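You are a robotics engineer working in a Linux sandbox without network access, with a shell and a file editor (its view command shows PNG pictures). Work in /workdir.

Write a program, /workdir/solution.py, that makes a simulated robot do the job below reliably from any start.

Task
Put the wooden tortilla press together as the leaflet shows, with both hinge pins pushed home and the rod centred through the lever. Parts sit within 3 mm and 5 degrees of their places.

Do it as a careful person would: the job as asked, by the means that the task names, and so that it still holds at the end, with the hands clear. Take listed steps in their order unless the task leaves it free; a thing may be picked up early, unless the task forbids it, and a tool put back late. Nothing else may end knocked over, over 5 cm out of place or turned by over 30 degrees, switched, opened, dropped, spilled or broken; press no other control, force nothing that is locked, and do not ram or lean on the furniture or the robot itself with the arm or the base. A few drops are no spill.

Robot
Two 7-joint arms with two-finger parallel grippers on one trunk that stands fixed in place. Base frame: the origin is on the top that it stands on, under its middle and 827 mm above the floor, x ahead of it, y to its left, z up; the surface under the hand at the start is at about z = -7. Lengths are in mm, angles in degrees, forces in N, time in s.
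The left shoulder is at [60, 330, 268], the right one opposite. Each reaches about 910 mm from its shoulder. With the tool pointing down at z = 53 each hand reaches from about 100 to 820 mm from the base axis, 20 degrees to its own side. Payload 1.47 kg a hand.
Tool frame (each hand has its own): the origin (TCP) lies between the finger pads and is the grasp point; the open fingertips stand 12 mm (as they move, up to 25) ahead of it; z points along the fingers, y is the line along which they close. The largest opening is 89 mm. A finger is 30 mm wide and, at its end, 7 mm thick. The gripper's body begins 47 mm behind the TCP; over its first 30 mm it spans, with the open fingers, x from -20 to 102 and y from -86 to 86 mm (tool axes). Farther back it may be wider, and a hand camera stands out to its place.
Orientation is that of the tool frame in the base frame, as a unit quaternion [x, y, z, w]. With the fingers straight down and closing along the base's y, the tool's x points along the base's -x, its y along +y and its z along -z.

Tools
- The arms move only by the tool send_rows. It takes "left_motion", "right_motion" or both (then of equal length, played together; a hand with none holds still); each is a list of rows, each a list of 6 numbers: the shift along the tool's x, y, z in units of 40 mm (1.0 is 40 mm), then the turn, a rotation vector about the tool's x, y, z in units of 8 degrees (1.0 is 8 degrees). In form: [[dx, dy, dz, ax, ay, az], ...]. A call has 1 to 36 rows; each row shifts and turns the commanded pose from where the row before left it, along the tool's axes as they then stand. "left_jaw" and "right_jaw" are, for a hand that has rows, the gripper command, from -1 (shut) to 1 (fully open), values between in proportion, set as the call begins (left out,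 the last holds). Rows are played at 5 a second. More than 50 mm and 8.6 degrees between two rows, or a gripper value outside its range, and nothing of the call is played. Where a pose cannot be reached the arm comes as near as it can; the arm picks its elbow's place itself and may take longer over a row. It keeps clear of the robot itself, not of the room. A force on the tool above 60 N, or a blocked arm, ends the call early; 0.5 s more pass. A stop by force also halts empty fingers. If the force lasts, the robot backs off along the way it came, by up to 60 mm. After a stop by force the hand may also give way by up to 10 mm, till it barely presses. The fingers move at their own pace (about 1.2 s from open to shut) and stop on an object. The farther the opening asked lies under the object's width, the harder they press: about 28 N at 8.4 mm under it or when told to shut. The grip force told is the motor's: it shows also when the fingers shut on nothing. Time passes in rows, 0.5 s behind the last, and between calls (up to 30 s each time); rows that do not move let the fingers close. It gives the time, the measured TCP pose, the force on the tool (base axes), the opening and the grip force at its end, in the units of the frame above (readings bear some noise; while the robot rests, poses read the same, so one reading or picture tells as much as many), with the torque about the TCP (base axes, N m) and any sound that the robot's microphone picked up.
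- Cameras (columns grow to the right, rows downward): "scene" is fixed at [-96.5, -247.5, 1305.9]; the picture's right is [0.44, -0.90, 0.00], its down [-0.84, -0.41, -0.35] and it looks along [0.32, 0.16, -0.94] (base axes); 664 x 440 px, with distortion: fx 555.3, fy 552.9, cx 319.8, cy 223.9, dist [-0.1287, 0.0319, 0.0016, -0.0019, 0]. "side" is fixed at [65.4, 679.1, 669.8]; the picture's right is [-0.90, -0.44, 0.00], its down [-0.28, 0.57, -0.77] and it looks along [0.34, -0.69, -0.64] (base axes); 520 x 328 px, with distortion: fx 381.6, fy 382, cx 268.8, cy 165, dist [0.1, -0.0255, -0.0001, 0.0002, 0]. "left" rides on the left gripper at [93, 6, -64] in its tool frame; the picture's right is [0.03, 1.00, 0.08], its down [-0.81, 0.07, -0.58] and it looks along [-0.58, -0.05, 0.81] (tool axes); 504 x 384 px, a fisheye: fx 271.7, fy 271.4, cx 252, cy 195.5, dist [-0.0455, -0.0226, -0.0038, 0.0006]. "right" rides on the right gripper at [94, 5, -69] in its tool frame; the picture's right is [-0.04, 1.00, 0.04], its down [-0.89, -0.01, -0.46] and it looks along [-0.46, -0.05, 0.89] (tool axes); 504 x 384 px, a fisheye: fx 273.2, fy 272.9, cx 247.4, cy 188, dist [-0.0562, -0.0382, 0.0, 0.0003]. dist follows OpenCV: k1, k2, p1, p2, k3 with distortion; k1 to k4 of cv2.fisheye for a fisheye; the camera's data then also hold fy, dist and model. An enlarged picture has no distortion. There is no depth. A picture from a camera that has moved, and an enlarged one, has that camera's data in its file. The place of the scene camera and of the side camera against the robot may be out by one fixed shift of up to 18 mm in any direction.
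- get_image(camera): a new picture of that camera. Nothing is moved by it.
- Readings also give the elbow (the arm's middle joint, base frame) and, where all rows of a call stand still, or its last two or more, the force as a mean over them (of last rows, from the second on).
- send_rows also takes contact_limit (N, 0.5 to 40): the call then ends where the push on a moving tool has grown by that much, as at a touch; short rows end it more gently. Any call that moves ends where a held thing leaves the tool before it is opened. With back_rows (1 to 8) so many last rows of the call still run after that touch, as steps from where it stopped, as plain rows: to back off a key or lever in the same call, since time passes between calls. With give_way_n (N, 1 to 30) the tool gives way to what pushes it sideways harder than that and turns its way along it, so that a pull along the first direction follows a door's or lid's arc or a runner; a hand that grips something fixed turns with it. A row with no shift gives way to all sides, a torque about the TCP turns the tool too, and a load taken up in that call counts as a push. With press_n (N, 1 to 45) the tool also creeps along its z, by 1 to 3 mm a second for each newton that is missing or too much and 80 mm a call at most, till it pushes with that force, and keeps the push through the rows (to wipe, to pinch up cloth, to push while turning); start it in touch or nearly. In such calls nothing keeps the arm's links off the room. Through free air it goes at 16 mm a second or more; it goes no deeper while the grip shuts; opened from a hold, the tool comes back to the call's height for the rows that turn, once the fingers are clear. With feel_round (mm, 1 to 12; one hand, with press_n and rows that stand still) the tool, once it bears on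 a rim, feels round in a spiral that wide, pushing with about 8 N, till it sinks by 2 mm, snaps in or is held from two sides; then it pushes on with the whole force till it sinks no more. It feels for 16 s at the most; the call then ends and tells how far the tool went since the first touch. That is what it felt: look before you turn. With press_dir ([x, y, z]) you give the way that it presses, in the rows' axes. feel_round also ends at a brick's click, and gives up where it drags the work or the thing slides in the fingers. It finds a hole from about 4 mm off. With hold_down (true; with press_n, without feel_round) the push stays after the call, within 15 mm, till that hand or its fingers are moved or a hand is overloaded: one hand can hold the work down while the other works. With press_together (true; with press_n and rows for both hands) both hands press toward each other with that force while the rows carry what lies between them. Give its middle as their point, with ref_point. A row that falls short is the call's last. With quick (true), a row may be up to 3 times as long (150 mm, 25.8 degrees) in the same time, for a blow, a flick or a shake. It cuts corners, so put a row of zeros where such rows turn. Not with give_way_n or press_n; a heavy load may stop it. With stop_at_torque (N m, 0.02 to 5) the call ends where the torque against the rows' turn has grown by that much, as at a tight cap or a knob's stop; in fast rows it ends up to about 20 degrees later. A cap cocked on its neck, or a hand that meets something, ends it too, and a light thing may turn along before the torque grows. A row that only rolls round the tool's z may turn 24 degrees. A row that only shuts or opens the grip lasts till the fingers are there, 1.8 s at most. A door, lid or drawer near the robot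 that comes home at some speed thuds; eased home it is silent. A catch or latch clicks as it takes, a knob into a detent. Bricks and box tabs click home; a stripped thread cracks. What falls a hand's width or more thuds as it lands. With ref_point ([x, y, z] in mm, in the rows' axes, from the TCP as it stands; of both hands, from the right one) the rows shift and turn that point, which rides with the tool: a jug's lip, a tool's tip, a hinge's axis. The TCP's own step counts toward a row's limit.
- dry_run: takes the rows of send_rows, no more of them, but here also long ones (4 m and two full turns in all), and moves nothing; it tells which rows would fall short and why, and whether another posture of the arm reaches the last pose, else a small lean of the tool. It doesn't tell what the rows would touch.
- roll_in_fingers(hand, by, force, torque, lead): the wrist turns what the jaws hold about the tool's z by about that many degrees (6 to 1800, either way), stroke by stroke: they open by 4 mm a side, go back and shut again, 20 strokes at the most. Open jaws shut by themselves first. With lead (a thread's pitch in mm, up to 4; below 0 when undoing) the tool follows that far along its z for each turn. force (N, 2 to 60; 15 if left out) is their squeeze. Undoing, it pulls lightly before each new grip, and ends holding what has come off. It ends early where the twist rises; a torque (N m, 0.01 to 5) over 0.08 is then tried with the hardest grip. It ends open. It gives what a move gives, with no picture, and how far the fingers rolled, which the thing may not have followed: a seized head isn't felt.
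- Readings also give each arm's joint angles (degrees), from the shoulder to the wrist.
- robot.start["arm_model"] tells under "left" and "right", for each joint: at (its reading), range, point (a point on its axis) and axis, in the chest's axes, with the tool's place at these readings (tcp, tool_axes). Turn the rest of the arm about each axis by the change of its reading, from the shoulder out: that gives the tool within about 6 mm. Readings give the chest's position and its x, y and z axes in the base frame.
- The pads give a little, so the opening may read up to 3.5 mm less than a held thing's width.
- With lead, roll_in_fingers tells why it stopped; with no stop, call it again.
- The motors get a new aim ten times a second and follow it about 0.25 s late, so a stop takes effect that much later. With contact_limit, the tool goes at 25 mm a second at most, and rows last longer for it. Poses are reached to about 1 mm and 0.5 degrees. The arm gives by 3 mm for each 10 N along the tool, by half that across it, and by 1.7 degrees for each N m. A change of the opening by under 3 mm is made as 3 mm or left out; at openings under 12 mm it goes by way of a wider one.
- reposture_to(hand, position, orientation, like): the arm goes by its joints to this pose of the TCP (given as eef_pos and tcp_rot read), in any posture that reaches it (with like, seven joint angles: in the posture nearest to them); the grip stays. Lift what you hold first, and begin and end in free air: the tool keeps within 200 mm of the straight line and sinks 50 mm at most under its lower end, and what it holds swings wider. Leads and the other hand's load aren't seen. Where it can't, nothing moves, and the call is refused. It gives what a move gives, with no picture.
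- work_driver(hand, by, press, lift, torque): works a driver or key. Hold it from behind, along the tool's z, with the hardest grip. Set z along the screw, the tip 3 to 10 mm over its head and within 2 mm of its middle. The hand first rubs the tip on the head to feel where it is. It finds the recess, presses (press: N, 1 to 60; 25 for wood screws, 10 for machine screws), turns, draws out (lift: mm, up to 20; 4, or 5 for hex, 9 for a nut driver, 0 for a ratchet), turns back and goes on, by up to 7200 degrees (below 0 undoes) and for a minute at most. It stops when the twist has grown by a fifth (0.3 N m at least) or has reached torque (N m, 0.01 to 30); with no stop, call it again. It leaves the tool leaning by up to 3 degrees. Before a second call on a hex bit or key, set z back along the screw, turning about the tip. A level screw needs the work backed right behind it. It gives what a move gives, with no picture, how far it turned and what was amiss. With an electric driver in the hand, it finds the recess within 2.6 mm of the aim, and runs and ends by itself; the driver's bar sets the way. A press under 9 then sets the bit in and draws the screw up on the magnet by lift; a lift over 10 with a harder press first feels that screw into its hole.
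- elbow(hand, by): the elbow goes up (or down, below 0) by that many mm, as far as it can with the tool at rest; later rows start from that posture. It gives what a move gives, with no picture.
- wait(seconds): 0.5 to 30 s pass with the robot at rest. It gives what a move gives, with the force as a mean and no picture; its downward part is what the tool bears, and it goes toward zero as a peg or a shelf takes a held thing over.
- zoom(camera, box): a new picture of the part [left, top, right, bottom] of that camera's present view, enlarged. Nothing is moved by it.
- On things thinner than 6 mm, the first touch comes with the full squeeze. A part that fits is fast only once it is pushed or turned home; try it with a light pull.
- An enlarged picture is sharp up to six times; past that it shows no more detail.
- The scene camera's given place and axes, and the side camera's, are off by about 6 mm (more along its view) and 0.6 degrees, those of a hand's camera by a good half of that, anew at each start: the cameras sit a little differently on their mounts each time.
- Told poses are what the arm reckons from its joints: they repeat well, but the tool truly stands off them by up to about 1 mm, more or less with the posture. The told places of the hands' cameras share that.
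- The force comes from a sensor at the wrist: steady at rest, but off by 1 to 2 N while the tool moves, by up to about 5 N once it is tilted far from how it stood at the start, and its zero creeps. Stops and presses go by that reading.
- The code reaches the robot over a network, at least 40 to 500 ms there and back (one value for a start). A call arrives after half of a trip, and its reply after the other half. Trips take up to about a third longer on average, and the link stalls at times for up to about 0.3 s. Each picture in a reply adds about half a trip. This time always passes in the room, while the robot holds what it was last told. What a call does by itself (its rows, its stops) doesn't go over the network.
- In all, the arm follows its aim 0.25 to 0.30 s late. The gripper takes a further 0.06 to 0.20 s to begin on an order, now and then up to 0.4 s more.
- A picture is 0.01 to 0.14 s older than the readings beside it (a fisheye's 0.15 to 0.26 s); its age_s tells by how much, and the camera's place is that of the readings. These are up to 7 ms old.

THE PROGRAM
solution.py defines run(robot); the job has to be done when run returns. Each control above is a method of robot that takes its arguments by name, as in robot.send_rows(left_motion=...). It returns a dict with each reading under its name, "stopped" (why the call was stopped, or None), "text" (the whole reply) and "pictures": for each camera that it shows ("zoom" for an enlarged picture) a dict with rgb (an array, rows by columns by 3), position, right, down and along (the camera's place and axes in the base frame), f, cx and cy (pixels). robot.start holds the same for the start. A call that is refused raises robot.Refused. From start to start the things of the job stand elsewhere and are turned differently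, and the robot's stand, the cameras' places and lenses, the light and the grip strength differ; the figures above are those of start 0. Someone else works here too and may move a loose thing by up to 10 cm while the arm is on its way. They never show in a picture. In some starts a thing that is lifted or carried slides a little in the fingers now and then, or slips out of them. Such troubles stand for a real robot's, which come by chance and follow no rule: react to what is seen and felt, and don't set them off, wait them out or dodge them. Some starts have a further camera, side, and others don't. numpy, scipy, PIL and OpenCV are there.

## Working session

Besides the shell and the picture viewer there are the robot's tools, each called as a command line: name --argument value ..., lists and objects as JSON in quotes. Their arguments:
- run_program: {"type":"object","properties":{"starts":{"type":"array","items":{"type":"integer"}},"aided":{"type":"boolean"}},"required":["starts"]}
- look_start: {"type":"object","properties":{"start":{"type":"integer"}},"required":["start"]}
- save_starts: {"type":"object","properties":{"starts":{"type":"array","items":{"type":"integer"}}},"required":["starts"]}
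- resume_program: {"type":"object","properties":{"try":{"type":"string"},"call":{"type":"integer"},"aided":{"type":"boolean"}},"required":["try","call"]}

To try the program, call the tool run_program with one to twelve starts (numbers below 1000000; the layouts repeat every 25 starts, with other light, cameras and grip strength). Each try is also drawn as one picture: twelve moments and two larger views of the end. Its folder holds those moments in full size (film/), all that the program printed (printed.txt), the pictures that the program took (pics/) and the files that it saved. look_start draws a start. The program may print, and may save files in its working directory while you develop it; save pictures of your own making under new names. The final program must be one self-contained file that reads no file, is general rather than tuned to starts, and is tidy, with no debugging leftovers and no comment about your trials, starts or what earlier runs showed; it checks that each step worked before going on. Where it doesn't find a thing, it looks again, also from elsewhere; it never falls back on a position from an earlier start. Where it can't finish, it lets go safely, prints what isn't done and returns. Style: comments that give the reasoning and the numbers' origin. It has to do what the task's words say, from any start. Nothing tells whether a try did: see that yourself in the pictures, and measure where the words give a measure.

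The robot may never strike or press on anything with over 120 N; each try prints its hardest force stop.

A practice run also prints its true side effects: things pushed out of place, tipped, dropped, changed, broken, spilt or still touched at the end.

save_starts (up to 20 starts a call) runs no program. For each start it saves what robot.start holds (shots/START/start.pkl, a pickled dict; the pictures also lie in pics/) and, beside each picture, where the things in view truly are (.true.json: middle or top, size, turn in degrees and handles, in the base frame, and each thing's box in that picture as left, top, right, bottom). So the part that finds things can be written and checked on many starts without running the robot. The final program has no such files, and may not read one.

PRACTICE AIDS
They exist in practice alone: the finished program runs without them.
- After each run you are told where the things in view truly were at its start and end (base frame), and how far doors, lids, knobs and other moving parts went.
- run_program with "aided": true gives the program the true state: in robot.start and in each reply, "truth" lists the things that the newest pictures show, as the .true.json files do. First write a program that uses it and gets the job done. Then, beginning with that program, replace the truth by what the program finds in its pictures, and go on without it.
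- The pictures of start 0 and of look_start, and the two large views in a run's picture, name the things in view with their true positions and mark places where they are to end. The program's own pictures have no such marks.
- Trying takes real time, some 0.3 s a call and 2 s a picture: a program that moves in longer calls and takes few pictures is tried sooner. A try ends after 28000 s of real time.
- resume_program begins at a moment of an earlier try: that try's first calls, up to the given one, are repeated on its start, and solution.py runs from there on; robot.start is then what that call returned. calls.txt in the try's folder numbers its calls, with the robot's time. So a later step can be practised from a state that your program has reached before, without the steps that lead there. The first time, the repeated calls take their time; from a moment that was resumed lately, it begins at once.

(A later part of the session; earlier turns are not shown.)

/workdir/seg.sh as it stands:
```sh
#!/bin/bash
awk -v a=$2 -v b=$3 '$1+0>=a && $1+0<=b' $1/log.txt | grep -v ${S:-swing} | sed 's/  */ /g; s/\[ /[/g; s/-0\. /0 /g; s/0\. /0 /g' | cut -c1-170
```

run_program --starts '[1,28,29,5,6,11,34,32]' --aided true

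```text
start 1: the program ran to its end; ended at 1042 s after 712 calls; force stops 0; side effects: none; picture: runs/030_start1/film.png
truly, at the start (base frame, mm): press base middle [293.0, 37.0, 19.0], turned -175.0 degrees; short hinge post middle [207.0, -147.0, 28.0], turned 9.0 degrees; tall lever post middle [351.0, -326.0, 49.0], turned 87.0 degrees; hinge pin middle [484.0, 278.0, 11.0], turned -29.0 degrees; short hinge post middle [505.0, -247.0, 28.0], turned -179.0 degrees; tall lever post middle [488.0, -338.0, 49.0], turned -70.0 degrees; hinge pin middle [290.0, -186.0, 11.0], turned -120.0 degrees; pressing plate middle [279.0, 311.0, 27.0], turned 73.0 degrees; press lever middle [352.0, -123.0, 15.0], turned 94.0 degrees; lever rod middle [232.0, -250.0, 18.0], turned -88.0 degrees; tortilla press leaflet middle [673.0, 122.0, 127.0], turned -91.0 degrees; tortilla press board middle [347.0, 29.0, 6.0], turned -88.0 degrees
truly, at the end (base frame, mm): press base middle [294.0, 37.0, 19.0], turned -175.0 degrees; short hinge post middle [237.0, -76.0, 39.0], turned 5.0 degrees; tall lever post middle [263.0, 144.0, 61.0], turned -175.0 degrees; hinge pin middle [240.0, -76.0, 46.0], turned -175.0 degrees; short hinge post middle [370.0, -64.0, 39.0], turned -174.0 degrees; tall lever post middle [307.0, 148.0, 61.0], turned 5.0 degrees; hinge pin middle [367.0, -65.0, 46.0], turned 6.0 degrees; pressing plate middle [296.0, 17.0, 56.0], turned -175.0 degrees; press lever middle [294.0, 39.0, 89.0], turned -175.0 degrees; lever rod middle [284.0, 146.0, 89.0], turned 5.0 degrees; tortilla press board middle [348.0, 29.0, 6.0], turned -88.0 degrees; tortilla press leaflet middle [673.0, 122.0, 127.0], turned -91.0 degrees

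start 28: the program ran to its end; ended at 1708 s after 1020 calls; force stops 0; side effects: none; picture: runs/030_start28/film.png
truly, at the start (base frame, mm): press base middle [369.0, 65.0, 20.0], turned -82.0 degrees; short hinge post middle [289.0, -325.0, 28.0], turned -163.0 degrees; tall lever post middle [350.0, -277.0, 50.0], turned -170.0 degrees; hinge pin middle [434.0, 351.0, 12.0], turned -90.0 degrees; short hinge post middle [522.0, -304.0, 28.0], turned 20.0 degrees; tall lever post middle [598.0, -272.0, 12.0], turned -122.0 degrees; hinge pin middle [466.0, -229.0, 12.0], turned 138.0 degrees; pressing plate middle [235.0, 284.0, 27.0], turned 95.0 degrees; press lever middle [395.0, -95.0, 16.0], turned 105.0 degrees; lever rod middle [244.0, -250.0, 18.0], turned -84.0 degrees; tortilla press board middle [341.0, 35.0, 7.0], turned -84.0 degrees; tortilla press leaflet middle [691.0, -37.0, 128.0], turned -86.0 degrees
truly, at the end (base frame, mm): press base middle [369.0, 65.0, 20.0], turned -82.0 degrees; short hinge post middle [484.0, 15.0, 40.0], turned 98.0 degrees; tall lever post middle [258.0, 71.0, 62.0], turned 98.0 degrees; hinge pin middle [467.0, 143.0, 47.0], turned 98.0 degrees; short hinge post middle [466.0, 146.0, 40.0], turned 98.0 degrees; tall lever post middle [276.0, -32.0, 44.0], turned 118.0 degrees; hinge pin middle [484.0, 17.0, 47.0], turned -82.0 degrees; pressing plate middle [388.0, 68.0, 57.0], turned -82.0 degrees; press lever middle [369.0, 65.0, 90.0], turned -81.0 degrees; lever rod middle [261.0, 50.0, 88.0], turned -81.0 degrees; tortilla press board middle [341.0, 35.0, 7.0], turned -84.0 degrees
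truly, parts that move: nutcracker lever turns from 0 (shut) to 100 (open) degrees: 100 at the start, 100 to 100 on the way, 100 at the end
Not done: tall posts in the close-set mortises

start 29: the program ran to its end; ended at 1441 s after 834 calls; force stops 0; side effects: none; picture: runs/030_start29/film.png
truly, at the start (base frame, mm): press base middle [364.0, 5.0, 22.0], turned -95.0 degrees; short hinge post middle [449.0, -196.0, 30.0], turned -54.0 degrees; tall lever post middle [545.0, 23.0, 42.0], turned -114.0 degrees; hinge pin middle [603.0, 243.0, 5.0], turned -78.0 degrees; short hinge post middle [293.0, -211.0, 30.0], turned -88.0 degrees; tall lever post middle [151.0, -131.0, 8.0], turned 141.0 degrees; hinge pin middle [420.0, -368.0, 11.0], turned -56.0 degrees; pressing plate middle [349.0, 267.0, 29.0], turned 68.0 degrees; press lever middle [502.0, -293.0, 18.0], turned -7.0 degrees; lever rod middle [230.0, -247.0, 21.0], turned 85.0 degrees; tortilla press board middle [374.0, 4.0, 10.0], turned -95.0 degrees; tortilla press leaflet middle [682.0, -135.0, 131.0], turned -96.0 degrees
truly, at the end (base frame, mm): press base middle [364.0, 8.0, 22.0], turned -96.0 degrees; short hinge post middle [473.0, 61.0, 42.0], turned 84.0 degrees; tall lever post middle [262.0, 40.0, 62.0], turned -96.0 degrees; hinge pin middle [473.0, 59.0, 48.0], turned 84.0 degrees; short hinge post middle [461.0, -65.0, 42.0], turned 84.0 degrees; tall lever post middle [258.0, -2.0, 62.0], turned 84.0 degrees; hinge pin middle [461.0, -63.0, 48.0], turned -96.0 degrees; pressing plate middle [383.0, 6.0, 58.0], turned -96.0 degrees; press lever middle [362.0, 8.0, 89.0], turned -96.0 degrees; lever rod middle [260.0, 18.0, 89.0], turned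 84.0 degrees; tortilla press board middle [374.0, 4.0, 10.0], turned -95.0 degrees

start 5: the program ran to its end; ended at 2097 s after 1340 calls; force stops 0; side effects: none; picture: runs/030_start5/film.png
truly, at the start (base frame, mm): press base middle [372.0, 31.0, 20.0], turned -90.0 degrees; short hinge post middle [492.0, -347.0, 29.0], turned -146.0 degrees; tall lever post middle [525.0, -279.0, 51.0], turned 70.0 degrees; hinge pin middle [467.0, 364.0, 12.0], turned 177.0 degrees; short hinge post middle [231.0, -158.0, 29.0], turned -171.0 degrees; tall lever post middle [212.0, -300.0, 41.0], turned -162.0 degrees; hinge pin middle [371.0, -252.0, 12.0], turned 124.0 degrees; pressing plate middle [285.0, 282.0, 28.0], turned 8.0 degrees; press lever middle [405.0, -131.0, 16.0], turned 109.0 degrees; lever rod middle [257.0, -267.0, 19.0], turned -88.0 degrees; tortilla press board middle [375.0, 12.0, 8.0], turned -88.0 degrees; tortilla press leaflet middle [719.0, 67.0, 128.0], turned -81.0 degrees
truly, at the end (base frame, mm): press base middle [371.0, 29.0, 20.0], turned -89.0 degrees; short hinge post middle [478.0, 98.0, 41.0], turned -89.0 degrees; tall lever post middle [261.0, 86.0, 55.0], turned 90.0 degrees; hinge pin middle [480.0, -33.0, 48.0], turned -90.0 degrees; short hinge post middle [480.0, -36.0, 41.0], turned -90.0 degrees; tall lever post middle [262.0, 5.0, 62.0], turned 91.0 degrees; hinge pin middle [478.0, 95.0, 48.0], turned 91.0 degrees; pressing plate middle [390.0, 30.0, 57.0], turned -89.0 degrees; press lever middle [369.0, 24.0, 91.0], turned -91.0 degrees; lever rod middle [261.0, 123.0, 47.0], turned -92.0 degrees; tortilla press board middle [375.0, 12.0, 8.0], turned -88.0 degrees; tortilla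 press leaflet middle [719.0, 67.0, 128.0], turned -81.0 degrees
Giving up: the rod is not where it was
Not done: rod centred through the lever

start 6: the program ran to its end; ended at 2099 s after 1285 calls; force stops 0; side effects: none; picture: runs/030_start6/film.png
truly, at the start (base frame, mm): press base middle [346.0, -65.0, 14.0], turned -98.0 degrees; short hinge post middle [521.0, -417.0, 13.0], turned -138.0 degrees; tall lever post middle [193.0, -264.0, 33.0], turned 85.0 degrees; hinge pin middle [563.0, 271.0, 5.0], turned -158.0 degrees; short hinge post middle [522.0, -144.0, 22.0], turned -1.0 degrees; tall lever post middle [439.0, -267.0, 42.0], turned 80.0 degrees; hinge pin middle [416.0, -333.0, 6.0], turned 151.0 degrees; pressing plate middle [343.0, 210.0, 21.0], turned 12.0 degrees; press lever middle [379.0, -205.0, 10.0], turned 86.0 degrees; lever rod middle [241.0, -299.0, 12.0], turned 84.0 degrees; tortilla press board middle [386.0, -52.0, 2.0], turned -96.0 degrees; tortilla press leaflet middle [738.0, 3.0, 123.0], turned -106.0 degrees
truly, at the end (base frame, mm): press base middle [346.0, -64.0, 14.0], turned -98.0 degrees; short hinge post middle [439.0, -141.0, 33.0], turned -99.0 degrees; tall lever post middle [247.0, -28.0, 53.0], turned 82.0 degrees; hinge pin middle [456.0, -19.0, 40.0], turned 82.0 degrees; short hinge post middle [456.0, -16.0, 33.0], turned -98.0 degrees; tall lever post middle [241.0, -72.0, 54.0], turned 82.0 degrees; hinge pin middle [439.0, -139.0, 40.0], turned -99.0 degrees; pressing plate middle [365.0, -67.0, 49.0], turned -98.0 degrees; press lever middle [345.0, -63.0, 80.0], turned -98.0 degrees; lever rod middle [237.0, -103.0, 77.0], turned 84.0 degrees; tortilla press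 board middle [386.0, -52.0, 2.0], turned -96.0 degrees
truly, parts that move: mill crank turns from 0 (shut) to 360 (open) degrees: -0 at the start, -0 to -0 on the way, -0 at the end
Giving up: a part does not get to its place
Not done: rod centred through the lever

start 11: the program ran to its end; ended at 976 s after 504 calls; force stops 0; side effects: none; picture: runs/030_start11/film.png
truly, at the start (base frame, mm): press base middle [331.0, 29.0, 13.0], turned -88.0 degrees; short hinge post middle [265.0, -251.0, 22.0], turned 47.0 degrees; tall lever post middle [416.0, -315.0, 42.0], turned -117.0 degrees; hinge pin middle [468.0, 175.0, 4.0], turned -136.0 degrees; short hinge post middle [505.0, -28.0, 12.0], turned 114.0 degrees; tall lever post middle [326.0, -262.0, 42.0], turned -127.0 degrees; hinge pin middle [177.0, -331.0, -3.0], turned 62.0 degrees; pressing plate middle [230.0, 263.0, 21.0], turned 11.0 degrees; press lever middle [355.0, -101.0, 10.0], turned 99.0 degrees; lever rod middle [230.0, -245.0, 12.0], turned -86.0 degrees; tortilla press board middle [329.0, 23.0, 2.0], turned -86.0 degrees; tortilla press leaflet middle [688.0, -17.0, 123.0], turned -74.0 degrees
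truly, at the end (base frame, mm): press base middle [332.0, 30.0, 13.0], turned -88.0 degrees; short hinge post middle [437.0, -28.0, 33.0], turned 92.0 degrees; tall lever post middle [416.0, -314.0, 42.0], turned -117.0 degrees; hinge pin middle [437.0, -26.0, 40.0], turned -88.0 degrees; short hinge post middle [431.0, 97.0, 33.0], turned -88.0 degrees; tall lever post middle [326.0, -261.0, 42.0], turned -127.0 degrees; hinge pin middle [177.0, -331.0, -3.0], turned 62.0 degrees; pressing plate middle [350.0, 31.0, 49.0], turned -88.0 degrees; press lever middle [356.0, -101.0, 10.0], turned 99.0 degrees; lever rod middle [230.0, -245.0, 12.0], turned -86.0 degrees; tortilla press board middle [329.0, 23.0, 2.0], turned -86.0 degrees
truly, parts that move: mill setting screw turns from 0 (shut) to 180 (open) degrees: 74.8 at the start, 74.8 to 74.8 on the way, 74.8 at the end
Giving up: out of reach
Not done: hinge pins pushed home; tall posts in the close-set mortises; lever between the tall posts; rod centred through the lever

start 34: the program ran to its end; ended at 1820 s after 1054 calls; force stops 0; side effects: none; picture: runs/030_start34/film.png
truly, at the start (base frame, mm): press base middle [267.0, 33.0, 14.0], turned 7.0 degrees; short hinge post middle [595.0, -156.0, 2.0], turned -7.0 degrees; tall lever post middle [159.0, -192.0, 0.0], turned -13.0 degrees; hinge pin middle [498.0, 185.0, 6.0], turned -165.0 degrees; short hinge post middle [584.0, -2.0, 6.0], turned 141.0 degrees; tall lever post middle [453.0, -161.0, 43.0], turned 168.0 degrees; hinge pin middle [444.0, -357.0, -3.0], turned -173.0 degrees; pressing plate middle [329.0, 278.0, 22.0], turned 97.0 degrees; press lever middle [390.0, -127.0, 10.0], turned 108.0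 degrees; lever rod middle [270.0, -245.0, 13.0], turned 94.0 degrees; tortilla press board middle [373.0, 29.0, 2.0], turned -86.0 degrees; tortilla press leaflet middle [718.0, -74.0, 123.0], turned -90.0 degrees
truly, at the end (base frame, mm): press base middle [268.0, 33.0, 14.0], turned 6.0 degrees; short hinge post middle [193.0, 130.0, 34.0], turned 7.0 degrees; tall lever post middle [259.0, -75.0, 55.0], turned -174.0 degrees; hinge pin middle [318.0, 144.0, 41.0], turned 6.0 degrees; short hinge post middle [321.0, 145.0, 34.0], turned -174.0 degrees; tall lever post middle [302.0, -71.0, 55.0], turned -174.0 degrees; hinge pin middle [195.0, 130.0, 41.0], turned -173.0 degrees; pressing plate middle [266.0, 51.0, 50.0], turned 7.0 degrees; press lever middle [267.0, 31.0, 82.0], turned 7.0 degrees; lever rod middle [280.0, -73.0, 82.0], turned 6.0 degrees; tortilla press board middle [374.0, 29.0, 2.0], turned -86.0 degrees; tortilla press leaflet middle [718.0, -74.0, 123.0], turned -90.0 degrees
truly, parts that move: nutcracker lever turns from 0 (shut) to 100 (open) degrees: 100 at the start, 100 to 100 on the way, 100 at the end

start 32: the program ran to its end; ended at 940 s after 595 calls; force stops 0; side effects: none; picture: runs/030_start32/film.png
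truly, at the start (base frame, mm): press base middle [335.0, -31.0, 19.0], turned -95.0 degrees; short hinge post middle [492.0, -119.0, 28.0], turned 0.0 degrees; tall lever post middle [495.0, -45.0, 49.0], turned -171.0 degrees; hinge pin middle [441.0, 95.0, 11.0], turned 117.0 degrees; short hinge post middle [493.0, -197.0, 28.0], turned 174.0 degrees; tall lever post middle [391.0, -359.0, 49.0], turned -103.0 degrees; hinge pin middle [250.0, -250.0, 11.0], turned 106.0 degrees; pressing plate middle [290.0, 158.0, 27.0], turned -99.0 degrees; press lever middle [342.0, -182.0, 15.0], turned 78.0 degrees; lever rod middle [195.0, -298.0, 18.0], turned -95.0 degrees; tortilla press board middle [345.0, -32.0, 6.0], turned -95.0 degrees; tortilla press leaflet middle [702.0, -103.0, 126.0], turned -106.0 degrees
truly, at the end (base frame, mm): press base middle [336.0, -32.0, 19.0], turned -95.0 degrees; short hinge post middle [439.0, -108.0, 39.0], turned 85.0 degrees; tall lever post middle [227.0, 0.0, 61.0], turned 85.0 degrees; hinge pin middle [439.0, -106.0, 46.0], turned -95.0 degrees; short hinge post middle [451.0, 26.0, 39.0], turned -95.0 degrees; tall lever post middle [223.0, -45.0, 61.0], turned -95.0 degrees; hinge pin middle [450.0, 23.0, 47.0], turned 85.0 degrees; pressing plate middle [355.0, -34.0, 56.0], turned -95.0 degrees; press lever middle [334.0, -32.0, 90.0], turned -94.0 degrees; lever rod middle [226.0, -23.0, 89.0], turned -95.0 degrees; tortilla press board middle [345.0, -32.0, 6.0], turned -95.0 degrees
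```

```bash
cd /workdir; for s in 1 28 29 5 6 11 34 32; do echo "== $s"; grep -E "TROUBLE|JUDGE|SURVEY ERR|NOWAY|DRY|SLIP" runs/030_start$s/log.txt | sed -E 's/ +/ /g' | cut -c1-150 | awk '{k=$2 $3 $4 $5; if(k!=p) print; p=k}' | tail -16; done
```

```text
== 1
1297 JUDGE DONE 9 short 0.7 tall 0.7 pin 0.9 short 1.1 tall 0.4 pin 1.0 plate 0.4 lever 0.4 rod 0.8
== 28
 150 SURVEY ERR tall post [ 613.24 -280.76 12. ] 17.6 [[350.0, -277.0, 50.0], [598.0, -272.0, 12.0]]
 401 TROUBLE Trouble('the plate has turned in the fingers')
 447 TROUBLE Lost('the plate is not where it was')
 552 SURVEY ERR tall post [ 613. -280.93 12.02] 17.5 [[350.0, -277.0, 50.0], [598.0, -272.0, 12.0]]
1536 TROUBLE Lost('the base is not where it was')
1826 TROUBLE in inspect inspect()
1993 JUDGE DONE 9 short 1.6 tall 0.8 pin 0.8 short 0.8 tall 63.4 pin 1.3 plate 1.2 lever 2.0 rod 2.7
== 29
 432 TROUBLE Lost('the plate has been moved')
 994 TROUBLE Trouble('the pin lies otherwise than thought')
1944 JUDGE DONE 9 short 0.5 tall 0.6 pin 1.3 short 0.8 tall 1.0 pin 0.8 plate 0.6 lever 0.5 rod 0.9
== 5
1915 SURVEY ERR rod [281.35 61.85 55.42] 65.0 [[261.0, 123.0, 47.0]]
1967 TROUBLE Trouble('the rod lies otherwise than thought')
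1987 TROUBLE Lost('no hand can bring a rod to its place')
2110 SURVEY ERR rod [282.41 69.17 60.27] 59.4 [[261.0, 123.0, 47.0]]
2150 TROUBLE Trouble('the rod lies otherwise than thought')
2205 TROUBLE Lost('no hand can bring a rod to its place')
2328 SURVEY ERR rod [353.39 -52.59 75.6 ] 200.5 [[261.0, 123.0, 47.0]]
2374 TROUBLE Trouble('the rod lies otherwise than thought')
2395 TROUBLE Lost('no hand can bring a rod to its place')
2525 SURVEY ERR rod [282.88 41.28 58.02] 85.3 [[261.0, 123.0, 47.0]]
2542 TROUBLE Lost('no hand can bring a rod to its place')
2673 SURVEY ERR rod [282.38 69.4 60.2 ] 59.2 [[261.0, 123.0, 47.0]]
2710 TROUBLE Lost('the rod is not where it was')
2813 SURVEY ERR rod [351.79 -53.16 63.26] 198.8 [[261.0, 123.0, 47.0]]
2855 TROUBLE Lost('the rod is not where it was')
2857 JUDGE DONE 9 short 0.6 tall 37.3 pin 0.8 short 0.7 tall 0.6 pin 0.9 plate 1.7 lever 5.0 rod 105.5
== 6
 291 SLIP at [500.2 -91.4 173. ]
 291 TROUBLE Lost('a part slipped out of the fingers')
 737 TROUBLE Trouble('the pin lies otherwise than thought')
 781 SLIP at [532.4 255.8 46.6]
 781 TROUBLE Lost('a part slipped out of the fingers')
1338 SLIP at [ 437. -266.5 191.9]
1338 TROUBLE Lost('a part slipped out of the fingers')
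2224 TROUBLE Lost('the rod is not where it was')
2338 SURVEY ERR rod [ 231.53 -113.85 65.52] 16.9 [[235.0, -102.0, 77.0]]
2394 TROUBLE Lost('the rod is not where it was')
2511 SURVEY ERR rod [240.78 -62.49 80.09] 40.0 [[235.0, -102.0, 77.0]]
2751 JUDGE DONE 9 short 0.6 tall 1.5 pin 0.4 short 0.8 tall 2.0 pin 1.2 plate 0.5 lever 1.5 rod 54.2
== 11
 982 TROUBLE NoWay('out of reach')
1024 DRY row 1, 2, 3, 4, 5, 6 (row 1: the arm would meet the robot's body; short by 20.0 mm and 0.0 degrees; no clear posture reaches the last pose fr
1026 TROUBLE NoWay('out of reach')
1048 DRY short: row 3, 4, 5, 6 (row 3: the arm would meet the robot's body; short by 17.0 mm and 0.0 degrees; another posture of the arm reaches the l
1049 TROUBLE NoWay('out of reach')
1183 DRY short: row 3, 4, 5, 6 (row 3: the arm would meet the robot's body; short by 16.0 mm and 0.0 degrees; another posture of the arm reaches the l
1184 TROUBLE NoWay('out of reach')
1200 TROUBLE Lost('no hand can bring a pin to its place')
1582 TROUBLE Trouble('the pin lies otherwise than thought')
1717 NOWAY left [ 50. 24. 19. 99. 12. 49. -56.] [ 61. 32. 15. 93. 26. 42. 121.] y: it found no way there; nothing moved
1717 TROUBLE NoWay('out of reach')
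1855 NOWAY left [ 60. 37. 14. 85. -13. 40. 96.] [ 50. 32. 30. 99. 10. 32. 127.] y: it found no way there; nothing moved
1856 TROUBLE NoWay('out of reach')
1991 NOWAY left [ 60. 37. 14. 85. -12. 40. 95.] [ 62. 35. 15. 85. 15. 50. 129.] y: it found no way there; nothing moved
1992 TROUBLE NoWay('out of reach')
1994 JUDGE DONE 9 short 0.7 tall 369.3 pin 1.1 short 0.8 tall 282.7 pin 403.5 plate 1.6 lever 150.5 rod 278.9
== 34
 456 SURVEY ERR pin [ 444.52 -357.82 2.22] 5.3 [[498.0, 185.0, 6.0], [444.0, -357.0, -3.0]]
 456 SURVEY ERR short post [545.35 8.53 14.18] 40.9 [[595.0, -156.0, 2.0], [584.0, -2.0, 6.0]]
 492 TROUBLE Lost('the short post is not where it was')
1222 TROUBLE Lost('the base is not where it was')
2888 JUDGE DONE 9 short 1.1 tall 0.7 pin 0.8 short 0.5 tall 0.8 pin 0.7 plate 1.8 lever 1.3 rod 0.7
== 32
1160 JUDGE DONE 9 short 1.2 tall 0.7 pin 1.6 short 0.9 tall 0.7 pin 1.0 plate 1.8 lever 0.5 rod 1.9
```

```bash
cd /workdir && for s in 28 5; do echo == $s; grep -nE "MOVE|SEEN|TROUBLE" runs/030_start$s/log.txt | sed -E 's/ +/ /g' | cut -c1-150 | awk '/tall post/{f=1} f' | head -16; done
```

```text
== 28
469:1074 MOVE tall post right 1.68 [ 354.15 -276.38 74.56] -> [257.15 72.31 61.07] True lean 15 15 [-3.59 0. 24.29] [-0.97 0. -0.26] 49.1772
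516:1140 SEEN tall post [0.26 0. 0.12]
517:1144 MOVE tall post left 6.15 [ 579.24 -259.41 27.5 ] -> [263.52 28.61 60.92] True lean 30 60 [ 0. 15.47 40.04] [-0. -0.5 0.87] 35.516
571:1223 SEEN tall post [1.39 0. 0.5 ]
572:1225 MOVE lever left 1.38 [397.98 -93.85 33.04] -> [366.65 65.82 90.33] True lean 0 0 [-0. -0. 17.55] [-0. -1. -0.] 38.4434
618:1287 SEEN lever [1.09 0. 0.01]
619:1294 MOVE rod left 3.87 [ 243.91 -247.24 36.06] -> [253.14 96.33 89.13] True lean 2 30 [-5. -0. 17.94] [ 1. -0. -0.] 23.8064
673:1397 SEEN rod [45.89 1.43 5.1 ]
674:1397 MOVE rod right 1.11 [241.94 157.6 102.36] -> [260.67 50.96 88.71] True lean 5 0 [-61.16 -0. 17.33] [-1. 0. -0.] 0
701:1446 SEEN rod [44.19 4.06 1.39]
702:1446 MOVE rod right 0.22 [244.19 155.09 103.17] -> [260.61 51.01 89.98] True lean 0 0 [-61.16 -0. 17.33] [-1. 0. -0.] 0
725:1487 SEEN rod [41.55 3.39 3.67]
726:1487 MOVE rod right 0.16 [245.75 153.45 100.95] -> [260.76 50.85 90.93] True lean 4 0 [-61.16 -0. 17.33] [-1. 0. -0.] 0
744:1536 TROUBLE Lost('the base is not where it was')
778:1634 MOVE rod left 0.9 [256.62 112.84 106.99] -> [259.96 49.61 90.21] True lean 15 15 [-61.16 4.49 16.74] [ 1. -0. -0.] 0
790:1675 TROUBLE Lost('the base is not where it was')
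== 5
530:1234 MOVE tall post right 1.19 [ 523.7 -278.82 99.15] -> [261.82 54.65 61.5 ] True lean 0 0 [ 0. 0. 47.44] [ 0. 1. -0.] 35.628
577:1302 SEEN tall post [0.38 0. 0.06]
578:1304 MOVE tall post left 2.85 [ 215.44 -298.58 66.5 ] -> [261.88 9.68 62.23] True lean 15 15 [ 3.59 -0. 24.54] [ 0.97 -0. -0.26] 49.3676
630:1387 SEEN tall post [0.45 0. 0.31]
631:1389 MOVE lever left 1.0 [ 404.54 -131.35 33.7 ] -> [370.17 31.65 90.75] True lean 0 0 [ 0. 0. 17.49] [ 0. 1. -0.] 38.5722
644:1407 TROUBLE Lost('the lever is not where it was')
680:1516 MOVE lever right 1.04 [ 404.38 -160.89 34.2 ] -> [369.51 31.71 90.07] True lean 0 0 [-0. -0. 17.49] [-0. -1. -0.] 38.5722
727:1612 SEEN lever [0.24 0. 0.12]
728:1622 MOVE rod right 4.13 [ 262.94 -263.41 34.62] -> [261.58 77.78 89.88] True lean 30 0 [-5. 6.97 16.08] [-1. -0. -0.] 15.8512
783:1735 SEEN rod [60.9 8.01 4.43]
784:1737 MOVE rod right 1.9 [260.81 94.3 101.38] -> [260.38 72.83 91.85] True lean 4 0 [-5. 0. 17.94] [-1. 0. -0.] 23.8512
811:1780 TROUBLE Lost('the hand met something')
813:1788 MOVE rod right 0.03 [260.85 94.38 103.24] -> [260.93 88.34 84.71] False lean 4 4 [-4.67 -0.15 18.93] [-1. 0. 0.01] 0
858:1916 MOVE rod right 4.89 [276.02 83.56 80.14] -> [259.97 55.91 90.22] True lean 15 0 [22.13 5.44 24.32] [ 1. -0. -0.] 23.8512
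874:1967 TROUBLE Trouble('the rod lies otherwise than thought')
875:1987 TROUBLE Lost('no hand can bring a rod to its place')
```

View /workdir/runs/030_start28/film.png

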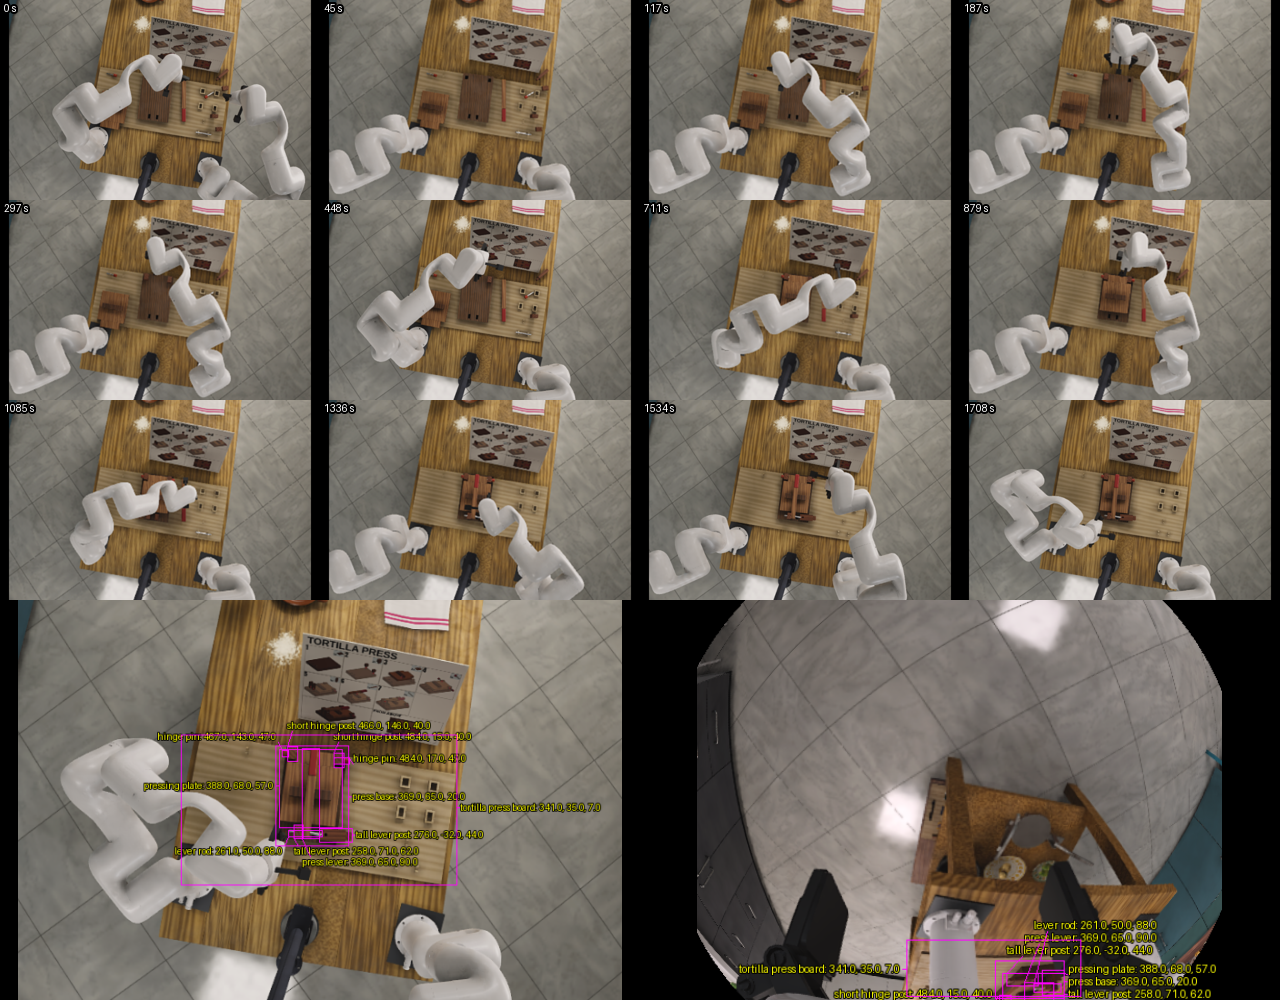

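```bash
cd /workdir && S='-E swing|jaws|base.alone|glance' ./seg.sh runs/030_start28 1365 1540 | cut -c1-165 | sed 's/d): the force on the tool.*much/STOP/; s/ [n]*d): the force.* \([0-9.]*\)$/ STOP \1/'
```

```text
1368 glide l [24. -0.1 0.1 0 0 0 ] err [-8.82 0.11 0.05 -0.01 -0.07 0.03] F [-0.5 0.1 -0.6] w 7.2 STOP 1196.2
1373 glide l [-27.5 0.1 -0.1 0 0 0 ] err [-0.86 -0.51 -0.02 -0.01 -0.07 0.03] F [-0.1 -0.2 -0.5] w 7.2 None 1199.0
1374 glide l [0 0 3.6 0 0 0 ] err [-0.49 0.19 -0.09 0 -0.27 0.14] F [0 0 -0.4] w 7.2 None 1199.9
1381 glide l [36.4 -0.2 0.2 0 0 0 ] err [-0.04 -0.18 -0.19 -0.01 -0.11 0.19] F [-0.4 0.2 -0.7] w 7.2 None 1205.3
1384 glide l [0.2 0 -35. 0 0 0 ] err [-0.73 0 -0.43 -0.01 -0.07 0.03] F [-0.4 0.2 -0.3] w 17.1 None 1207.9
1385 glide l [0.2 14.9 -25.8 0 0 0 ] err [0.16 0.13 -0.41 0.09 -0.16 0.09] F [-0.5 0.2 -0.4] w 17.1 None 1209.1
1395 refit press 2 0.51 [-0.04 0.96 -1.02 0 0 -0.36]
1395 pic 91
1397 level 0.42 [-0.11 -2.6 0 0 0 0.25] free 0.55 [-2. -2.13 1.43 0 -4.73 1.91]
1397 refit rod 2 0.55 0.95 [-0.06 -0.58 2.17 0 -4.73 1.84]
1397 pic 92
1397 SEEN rod [45.89 1.43 5.1 ]
1397 MOVE rod right 1.11 [241.94 157.6 102.36] -> [260.67 50.96 88.71] True lean 5 0 [-61.16 0 17.33] [-1. 0 -0.] 0
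1414 glide r [0 -0.1 51.9 0 0 0 ] err [-0.15 -0.03 -0.22 -0.02 0.24 0.19] F [1.8 -0.8 1.1] w 0.0 None 1244.2
1417 glide r [-52.7 3.7 -2.3 0 0 0 ] err [43.38 -2.6 0.83 -0.02 0.24 0.19] F [1.4 1.1 1.7] w 0.0 STOP 1246.3
1419 glide r [4. -0.3 0.2 0 0 0 ] err [-0.82 0.19 0.72 -0.01 0.08 0.19] F [1.5 -0.3 0.8] w 0.0 None 1247.3
1421 glide r [-47.3 3.3 -2.1 0 0 0 ] err [43.69 -2.66 0.93 -0.12 0.47 0.03] F [1.5 1.1 1.7] w 0.0 STOP 1249.0
1423 glide r [4. -0.3 0.2 0 0 0 ] err [-1.26 0.4 0.41 -0.16 -0.1 0.12] F [1.6 -0.6 0.6] w 0.0 None 1250.0
1425 glide r [-47.6 3.3 -2.1 0 0 0 ] err [43.48 -2.59 1.03 -0.27 0.3 -0.13] F [1.5 0.8 1.5] w 0.0 STOP 1251.7
1427 glide r [4. -0.3 0.2 0 0 0 ] err [-0.68 0.64 0.92 -0.18 0.23 -0.13] F [1.5 -0.5 0.7] w 0.0 None 1252.7
1429 glide r [-47.4 3.3 -2.1 0 0 0 ] err [42.7 -2.8 0.43 -0.03 0.4 -0.29] F [1.5 1. 1.6] w 0.0 STOP 1254.4
1431 glide r [4. -0.3 0.2 0 0 0 ] err [-1.41 0.58 0.86 -0.07 -0.17 -0.13] F [1.5 -0.7 0.7] w 0.0 None 1255.4
1432 glide r [6. -0.4 0.3 0 0 0 ] err [-0.79 -0.03 0.19 -0.16 -0.1 -0.29] F [1.6 -0.6 0.6] w 0.0 None 1256.4
1433 glide r [0 0.1 -51.9 0 0 0 ] err [-1.03 0.24 0.42 -0.16 -0.1 -0.29] F [1.5 -0.8 0.3] w 0.0 None 1257.8
1445 refit press 2 0.44 [0.49 0.37 1.69 0 0 -0.21]
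1445 pic 93
1446 level 0.69 [-0.16 -1.01 0 0 0 0.74] free 0.81 [0 -0.5 -4.06 0 -0.07 1.39]
1446 refit rod 2 0.81 1.0 [0.97 2.47 -0.78 0 -0.07 1.55]
1446 pic 94
1446 SEEN rod [44.19 4.06 1.39]
1446 MOVE rod right 0.22 [244.19 155.09 103.17] -> [260.61 51.01 89.98] True lean 0 0 [-61.16 0 17.33] [-1. 0 -0.] 0
1453 glide r [0 0 52.4 0 0 0 ] err [0.22 0.13 -0.01 0.08 0.09 0.18] F [1.3 -0.6 0.7] w 0.0 None 1278.5
1456 glide r [-51.2 1.6 -4.1 0 0 0 ] err [42.47 -1.2 1.5 -0.02 0.32 0.18] F [1.4 1.1 1.8] w 0.0 STOP 1280.6
1457 glide r [4. -0.1 0.3 0 0 0 ] err [-0.85 -0.14 -0.82 -0.01 0.16 0.18] F [1.5 -0.5 1. ] w 0.0 None 1281.6
1461 glide r [-46.3 1.5 -3.7 0 0 0 ] err [41.44 -1.04 1.1 -0.18 0.31 0.1 ] F [1.5 0.8 1.7] w 0.0 STOP 1283.3
1463 glide r [4. -0.1 0.3 0 0 0 ] err [-0.52 0.03 0.17 -0.17 0.15 0.02] F [1.6 -0.4 0.7] w 0.0 None 1284.3
1465 glide r [-45.2 1.4 -3.6 0 0 0 ] err [40.32 -1. 1. -0.17 0.15 0.02] F [1.4 1.4 1.9] w 0.0 STOP 1286.0
1467 glide r [4. -0.1 0.3 0 0 0 ] err [-0.49 -0.16 -0.64 -0.17 0.15 0.02] F [1.5 -0.5 0.8] w 0.0 None 1287.0
1470 glide r [-44.1 1.4 -3.5 0 0 0 ] err [39.26 -1.35 0.6 -0.27 0.39 0.02] F [1.1 1.7 2.1] w 0.0 STOP 1288.7
1472 glide r [4. -0.1 0.3 0 0 0 ] err [-0.55 -0.04 0.14 0.18 -0.31 0.02] F [1.6 -0.6 0.8] w 0.0 None 1289.7
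1473 glide r [6. -0.2 0.5 0 0 0 ] err [-0.04 0.74 -1.14 0.17 -0.15 0.02] F [1.6 -0.5 0.9] w 0.0 None 1290.7
1475 glide r [0 0 -52.2 0 0 0 ] err [-0.4 0.39 -0.81 0.09 -0.08 0.02] F [1.4 -0.5 1.1] w 0.0 None 1292.1
1486 refit press 2 0.52 [0.36 0.58 1.13 0 0 -0.45]
1486 pic 95
1487 level 0.47 [-1.64 2.64 0 0 0 -0.47] free 1.0 [0.5 -0.37 -3.39 0 -3.64 0.46]
1487 refit rod 2 1.0 1.0 [1.14 1.12 0.99 0 -3.64 0.41]
1487 pic 96
1487 SEEN rod [41.55 3.39 3.67]
1487 MOVE rod right 0.16 [245.75 153.45 100.95] -> [260.76 50.85 90.93] True lean 4 0 [-61.16 0 17.33] [-1. 0 -0.] 0
1495 glide r [0 0 53.6 0 0 0 ] err [-0.05 0.03 0.26 -0.15 -0.01 -0.02] F [1.8 -0.5 0.9] w 0.0 None 1312.2
1499 glide r [-48.5 0.7 -6.3 0 0 0 ] err [38.42 -0.77 3.16 -0.08 0.24 -0.02] F [1.1 1.8 2.4] w 0.0 STOP 1314.4
1501 glide r [4. -0.1 0.5 0 0 0 ] err [-0.64 -0.61 0.08 -0.15 -0.01 0.05] F [1.6 -0.5 1. ] w 0.0 None 1315.4
1504 glide r [-42.2 0.6 -5.5 0 0 0 ] err [35.51 -0.87 2.26 -0.08 0.24 -0.02] F [1.3 1.6 2.3] w 0.0 STOP 1317.3
1507 glide r [4. -0.1 0.5 0 0 0 ] err [-0.29 0.09 -1.13 -0.07 0.08 -0.02] F [1.8 -0.8 1.2] w 0.0 None 1319.1
1511 glide r [-39.2 0.6 -5.1 0 0 0 ] err [29.94 -0.73 1.26 -0.07 0.08 -0.02] F [1.2 1.2 2.1] w 0.0 STOP 1321.2
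1513 glide r [4. -0.1 0.5 0 0 0 ] err [-0.33 -0.77 -0.6 -0.15 -0.01 -0.02] F [1.5 -0.3 0.7] w 0.0 None 1322.2
1521 glide r [-33.6 0.5 -4.4 0 0 0 ] err [0.86 -0.69 -1.34 -0.07 0.08 -0.02] F [1.5 -0.6 0.7] w 0.0 None 1326.0
1523 glide r [5.9 -0.1 0.8 0 0 0 ] err [0.16 -0.59 -0.91 -0.07 0.08 -0.02] F [1.7 -0.6 0.9] w 0.0 None 1327.0
1524 glide r [0 0 -48.1 0 0 0 ] err [0.62 -1.03 -1.1 -0.07 0.08 -0.02] F [1.8 -0.3 1.2] w 0.0 None 1328.4
1536 refit press 2 0.3 [4.13 -0.12 -0.31 0 0 0.22]
1536 pic 97
1536 TROUBLE Lost('the base is not where it was')
```

```bash
cd /workdir && S='-E swing|jaws|base.alone|glance' ./seg.sh runs/030_start5 1670 1790 | cut -c1-165 | sed 's/d): the force on the tool.*much/STOP/; s/ [n]*d): the force.* \([0-9.]*\)$/ STOP \1/'
```

```text
1670 glide r [0.3 -0.4 46.6 0 -0.8 0.1] err [0.13 0.66 0.34 0.12 0.18 -0.06] F [-0.2 0.2 -0.1] w 7.6 None 1268.6
1672 in hand rod 0.56 1.0 [0 0.11 0.03 -0.01 0.01 -0.04]
1672 pic 98
1673 refit press 1 0.6 [0.01 0.2 0.07 0 0 0 ]
1674 pic 99
1675 glide r [-4. 0.1 0 0 0 0 ] err [0.15 0.49 0.33 0.03 0.27 -0.1 ] F [0 0.2 -0.7] w 7.6 None 1271.3
1680 glide r [-36.6 0 0.6 0 0 0 ] err [25.38 0.99 0.4 0.03 0.27 -0.1 ] F [0.9 1.3 -1.1] w 7.6 and): the force on the tool changed by as mu 1273.8
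1686 glide r [-25.4 0 0.4 0 0 0 ] err [13.87 0.35 -0.1 -0.06 -0.14 -0.1 ] F [0 0.3 -0.9] w 7.6 STOP 1276.2
1691 glide r [22.8 0 -0.4 0 0 0 ] err [0.05 0.79 0.54 -0.06 -0.14 -0.1 ] F [0.1 0.1 0 ] w 7.6 None 1278.4
1692 glide r [0 -0.9 -1.6 0 0 0 ] err [-0.36 0.99 0 -0.06 -0.14 -0.1 ] F [-0.1 -0.1 -0.3] w 7.6 None 1279.2
1696 glide r [-36.6 0 0.6 0 0 0 ] err [24.25 0.6 -1.13 -0.06 0.02 -0.18] F [0.2 1.4 -0.3] w 7.6 and): the force on the tool changed by as mu 1282.0
1701 glide r [-24.3 0 0.4 0 0 0 ] err [21.94 0.41 -1.49 -0.06 0.35 -0.34] F [0.1 2.6 0.4] w 7.6 STOP 1283.7
1703 glide r [14.7 0 -0.3 0 0 0 ] err [-0.26 0.99 0.1 -0.05 -0.3 0.14] F [-0.1 0.2 -0.1] w 7.6 None 1285.3
1704 glide r [0.1 1.8 3.1 0 0 0 ] err [-0.25 0.79 0.18 -0.13 -0.22 0.14] F [0.2 0.2 -0.1] w 7.6 None 1286.2
1710 glide r [-36.6 0 0.6 0 0 0 ] err [18.96 0.42 -0.65 -0.22 -0.14 0.15] F [-0.2 0 -0.5] w 7.6 and): the force on the tool changed by as mu 1289.2
1718 glide r [-19. 0 0.3 0 0 0 ] err [3.05 0.29 -0.97 -0.21 0.19 0.15] F [0.2 0.1 -0.7] w 7.6 and): the force on the tool changed by as mu 1292.4
1721 glide r [-0.6 0 -35. 0 0 0 ] err [0.39 0.46 -0.63 -0.21 0.19 0.15] F [0 0.5 0.3] w 17.3 None 1294.6
1722 glide r [-0.2 0 -13.3 0 0 0 ] err [0.68 0.16 -1.04 -0.05 0.02 0.14] F [0.4 0.7 0.5] w 17.3 None 1295.5
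1734 refit press 2 0.49 [7.48 -1.7 1.63 0 0 1.02]
1734 pic 100
1735 level 0.3 [0.23 2.52 0 0 0 -0.44] free 0.9 [0.25 0.54 -8.01 0 -4.07 -1.75]
1735 refit rod 2 0.9 0.96 [-7.4 -2.78 -6.68 0 -4.26 -0.61]
1735 pic 101
1735 SEEN rod [60.9 8.01 4.43]
1737 MOVE rod right 1.9 [260.81 94.3 101.38] -> [260.38 72.83 91.85] True lean 4 0 [-5. 0 17.94] [-1. 0 -0.] 23.8512
1747 refit press 2 0.45 [3.47 0.18 -0.27 0 0 -0.35]
1747 pic 102
1756 refit rod 2 0.85 0.83 [-0.13 0.32 0.58 0.02 -0.06 0.29]
1756 pic 103
1760 glide r [2. 0 28.1 0 0 0 ] err [0.02 0.41 -0.05 0.21 -0.17 -0.26] F [0 0.1 0.7] w 23.9 None 1324.2
1763 refit rod 3 0.91 0.81 [-0.11 -0.1 0.3 -0.01 -0.06 -0.08]
1763 pic 104
1764 glide r [0.6 -0.1 6.7 0 -0.1 0.1] err [-0.23 0.7 -0.15 0.2 -0.11 -0.34] F [0.1 -0.1 0.7] w 23.9 None 1326.8
1766 glide r [1.5 0 20.9 0 0 0 ] err [0.08 0.49 0.03 0.2 -0.11 -0.34] F [0.3 0.1 0.3] w 23.9 None 1328.4
1770 glide r [-4.1 0 -55.8 0 0 0 ] err [-0.32 0.7 0.06 0.14 -0.03 0.15] F [0.2 -0.2 -0.8] w 7.6 None 1331.1
1774 in hand rod 0.67 1.0 [0.01 0.16 1.43 -0.01 -0.79 -0.13]
1774 pic 105
1775 refit press 1 0.4 [-0.42 -0.4 -0.03 0 0 0.08]
1775 pic 106
1780 glide r [0.4 -0.6 46.6 0 0.8 0.1] err [0.4 0.17 -11.21 -0.01 -0.35 0.06] F [0.5 0.1 0.5] w 7.6 and): the force on the tool changed by as mu 1336.4
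1780 TROUBLE Lost('the hand met something')
1787 glide r [0.3 0 -35.5 0 0 0 ] err [-0.26 -0.38 -0.28 -0.09 0.08 0.09] F [-0.1 -0.4 -0.8] w 7.6 None 1339.6
1788 MOVE rod right 0.03 [260.85 94.38 103.24] -> [260.93 88.34 84.71] False lean 4 4 [-4.67 -0.15 18.93] [-1. 0 0.01] 0
```

```bash
cd /workdir && S='-E swing|jaws|base.alone' ./seg.sh runs/030_start28 1290 1368 | cut -c1-165 | sed 's/d): the force on the tool.*much/STOP/; s/ [n]*d): the force.* \([0-9.]*\)$/ STOP \1/' | grep -v pic;  S='-E swing|jaws' ./seg.sh runs/030_start5 1622 1670 | grep -E "refit|in hand|base alone|pic" | cut -c1-120; cat mont.py; python - <<'EOF'
import cv2,numpy as np,glob
fs=[glob.glob(f'/workdir/runs/030_start5/f{n:03d}_*.jpg')[0] for n in (98,99)]+[glob.glob(f'/workdir/runs/030_start28/f{n:03d}_*.jpg')[0] for n in (89,90)]
a=[cv2.imread(f) for f in fs];b=[cv2.imread(glob.glob(f)[0]) for f in ('/workdir/runs/030_start5/f100_*.jpg','/workdir/runs/030_start28/f091_*.jpg')]
cv2.imwrite('/workdir/v/a.jpg',np.vstack([np.hstack(a),np.hstack(b)]))
EOF
```

```text
1294 MOVE rod left 3.87 [243.91 -247.24 36.06] -> [253.14 96.33 89.13] True lean 2 30 [-5. 0 17.94] [1. 0 -0.] 23.8064
1304 refit press 2 0.66 [0.62 1.28 0.04 0 0 0.02]
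1313 refit rod 2 0.59 1.0 [-2.07 -0.81 -1.19 -0.01 -0.04 0.44]
1319 glide l [2.7 0 96.2 0 0 0 ] err [-1.09 -0.21 -0.04 -0.01 0.07 0.02] F [-0.6 0 -0.1] w 23.2 None 1159.9
1322 refit rod 3 0.63 0.99 [-0.96 0.27 -0.56 0 0.03 -0.01]
1323 glide l [-0.8 -0.3 7.6 0 0 0 ] err [-0.61 0.02 0.22 -0.01 0.1 0.01] F [-0.6 0 -0.1] w 23.2 None 1163.1
1324 glide l [0.5 0 17.8 0 0 0 ] err [-1.07 -0.43 0.23 0 -0.06 0.01] F [-0.3 0 0 ] w 23.2 None 1164.7
1328 glide l [-3.5 0 -121.6 0 0 0 ] err [-1.35 0.15 -0.64 -0.01 0.1 0.01] F [0 0.1 -0.5] w 7.2 None 1168.3
1333 in hand rod 0.78 1.0 [0.04 0.03 -0.21 0 -0.19 -0.25]
1333 glance 80
1334 refit press 1 0.65 [-0.25 -0.12 -0.02 0 0 0.14]
1338 glide l [0.3 -30 50.3 0 0.2 0.2] err [-0.17 0.03 0.22 0.14 0.14 0.07] F [-0.3 0.2 -0.1] w 7.2 None 1176.4
1340 in hand rod 0.82 0.999 [0.03 0.02 0.05 0 0 0.01]
1340 glance 61
1341 refit press 1 0.66 [-0.2 -0.47 -0.03 0 0 0.17]
1343 glide l [3.7 0.5 0.3 0 0.1 -0.2] err [-0.77 -0.09 0.5 0.13 0.06 0.23] F [-0.3 0.1 -0.1] w 7.2 None 1179.7
1350 glide l [36.4 -0.2 0.2 0 0 0 ] err [-8.1 0.25 0.64 0.09 -0.16 0.09] F [-0.5 1.7 -0.6] w 7.2 STOP 1184.7
1353 glide l [8.1 0 0 0 0 0 ] err [-7.38 0.16 0.59 -0.01 -0.07 0.03] F [-0.3 0.2 -0.7] w 7.2 STOP 1186.2
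1357 glide l [-29. 0.1 -0.1 0 0 0 ] err [-0.21 0.1 0.73 0 -0.22 -0.01] F [-0.4 -0.1 -0.5] w 7.2 None 1189.0
1358 glide l [0 0 -1.8 0 0 0 ] err [-0.01 0.25 -0.5 -0.01 -0.07 0.03] F [-0.4 -0.1 -0.4] w 7.2 None 1190.0
1362 glide l [36.4 -0.2 0.2 0 0 0 ] err [-24.04 -0.12 0.03 -0.01 -0.07 0.03] F [-0.4 0.3 -0.7] w 7.2 STOP 1192.8
1368 glide l [24. -0.1 0.1 0 0 0 ] err [-8.82 0.11 0.05 -0.01 -0.07 0.03] F [-0.5 0.1 -0.6] w 7.2 STOP 1196.2
1633 refit press 2 0.8 [0.29 0.76 1.27 0 0 -0.03]
1633 pic 93
1633 base alone 0.96 [0.06 -0.19 -0.1 0 0 -0.07]
1641 refit rod 2 0.88 1.0 [-0.94 0.56 -0.07 -0.01 -0.14 0.67]
1641 pic 94
1650 refit rod 3 0.88 1.0 [-0.08 0.02 0.08 0 -0.39 -0.18]
1650 pic 95
1665 in hand rod 0.59 0.999 [-0.14 0.8 2.36 -0.04 0.81 -0.03]
1665 pic 96
1666 refit press 1 0.61 [0.05 -0.24 0.02 0 0 0.04]
1666 pic 97
import sys
from PIL import Image
def mont(files,out,cols=2,scale=1.0):
    ims=[Image.open(f).convert('RGB') if isinstance(f,str) else Image.fromarray(f) for f in files]
    ims=[i.resize((int(i.width*scale),int(i.height*scale)),Image.LANCZOS) if scale!=1 else i for i in ims]
    w=max(i.width for i in ims);h=max(i.height for i in ims)
    rows=(len(ims)+cols-1)//cols
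    W=Image.new('RGB',(w*cols,h*rows))
    for k,i in enumerate(ims): W.paste(i,((k%cols)*w,(k//cols)*h))
    W.save(out)
if __name__=='__main__':
    mont(sys.argv[4:],sys.argv[1],int(sys.argv[2]),float(sys.argv[3]))
```

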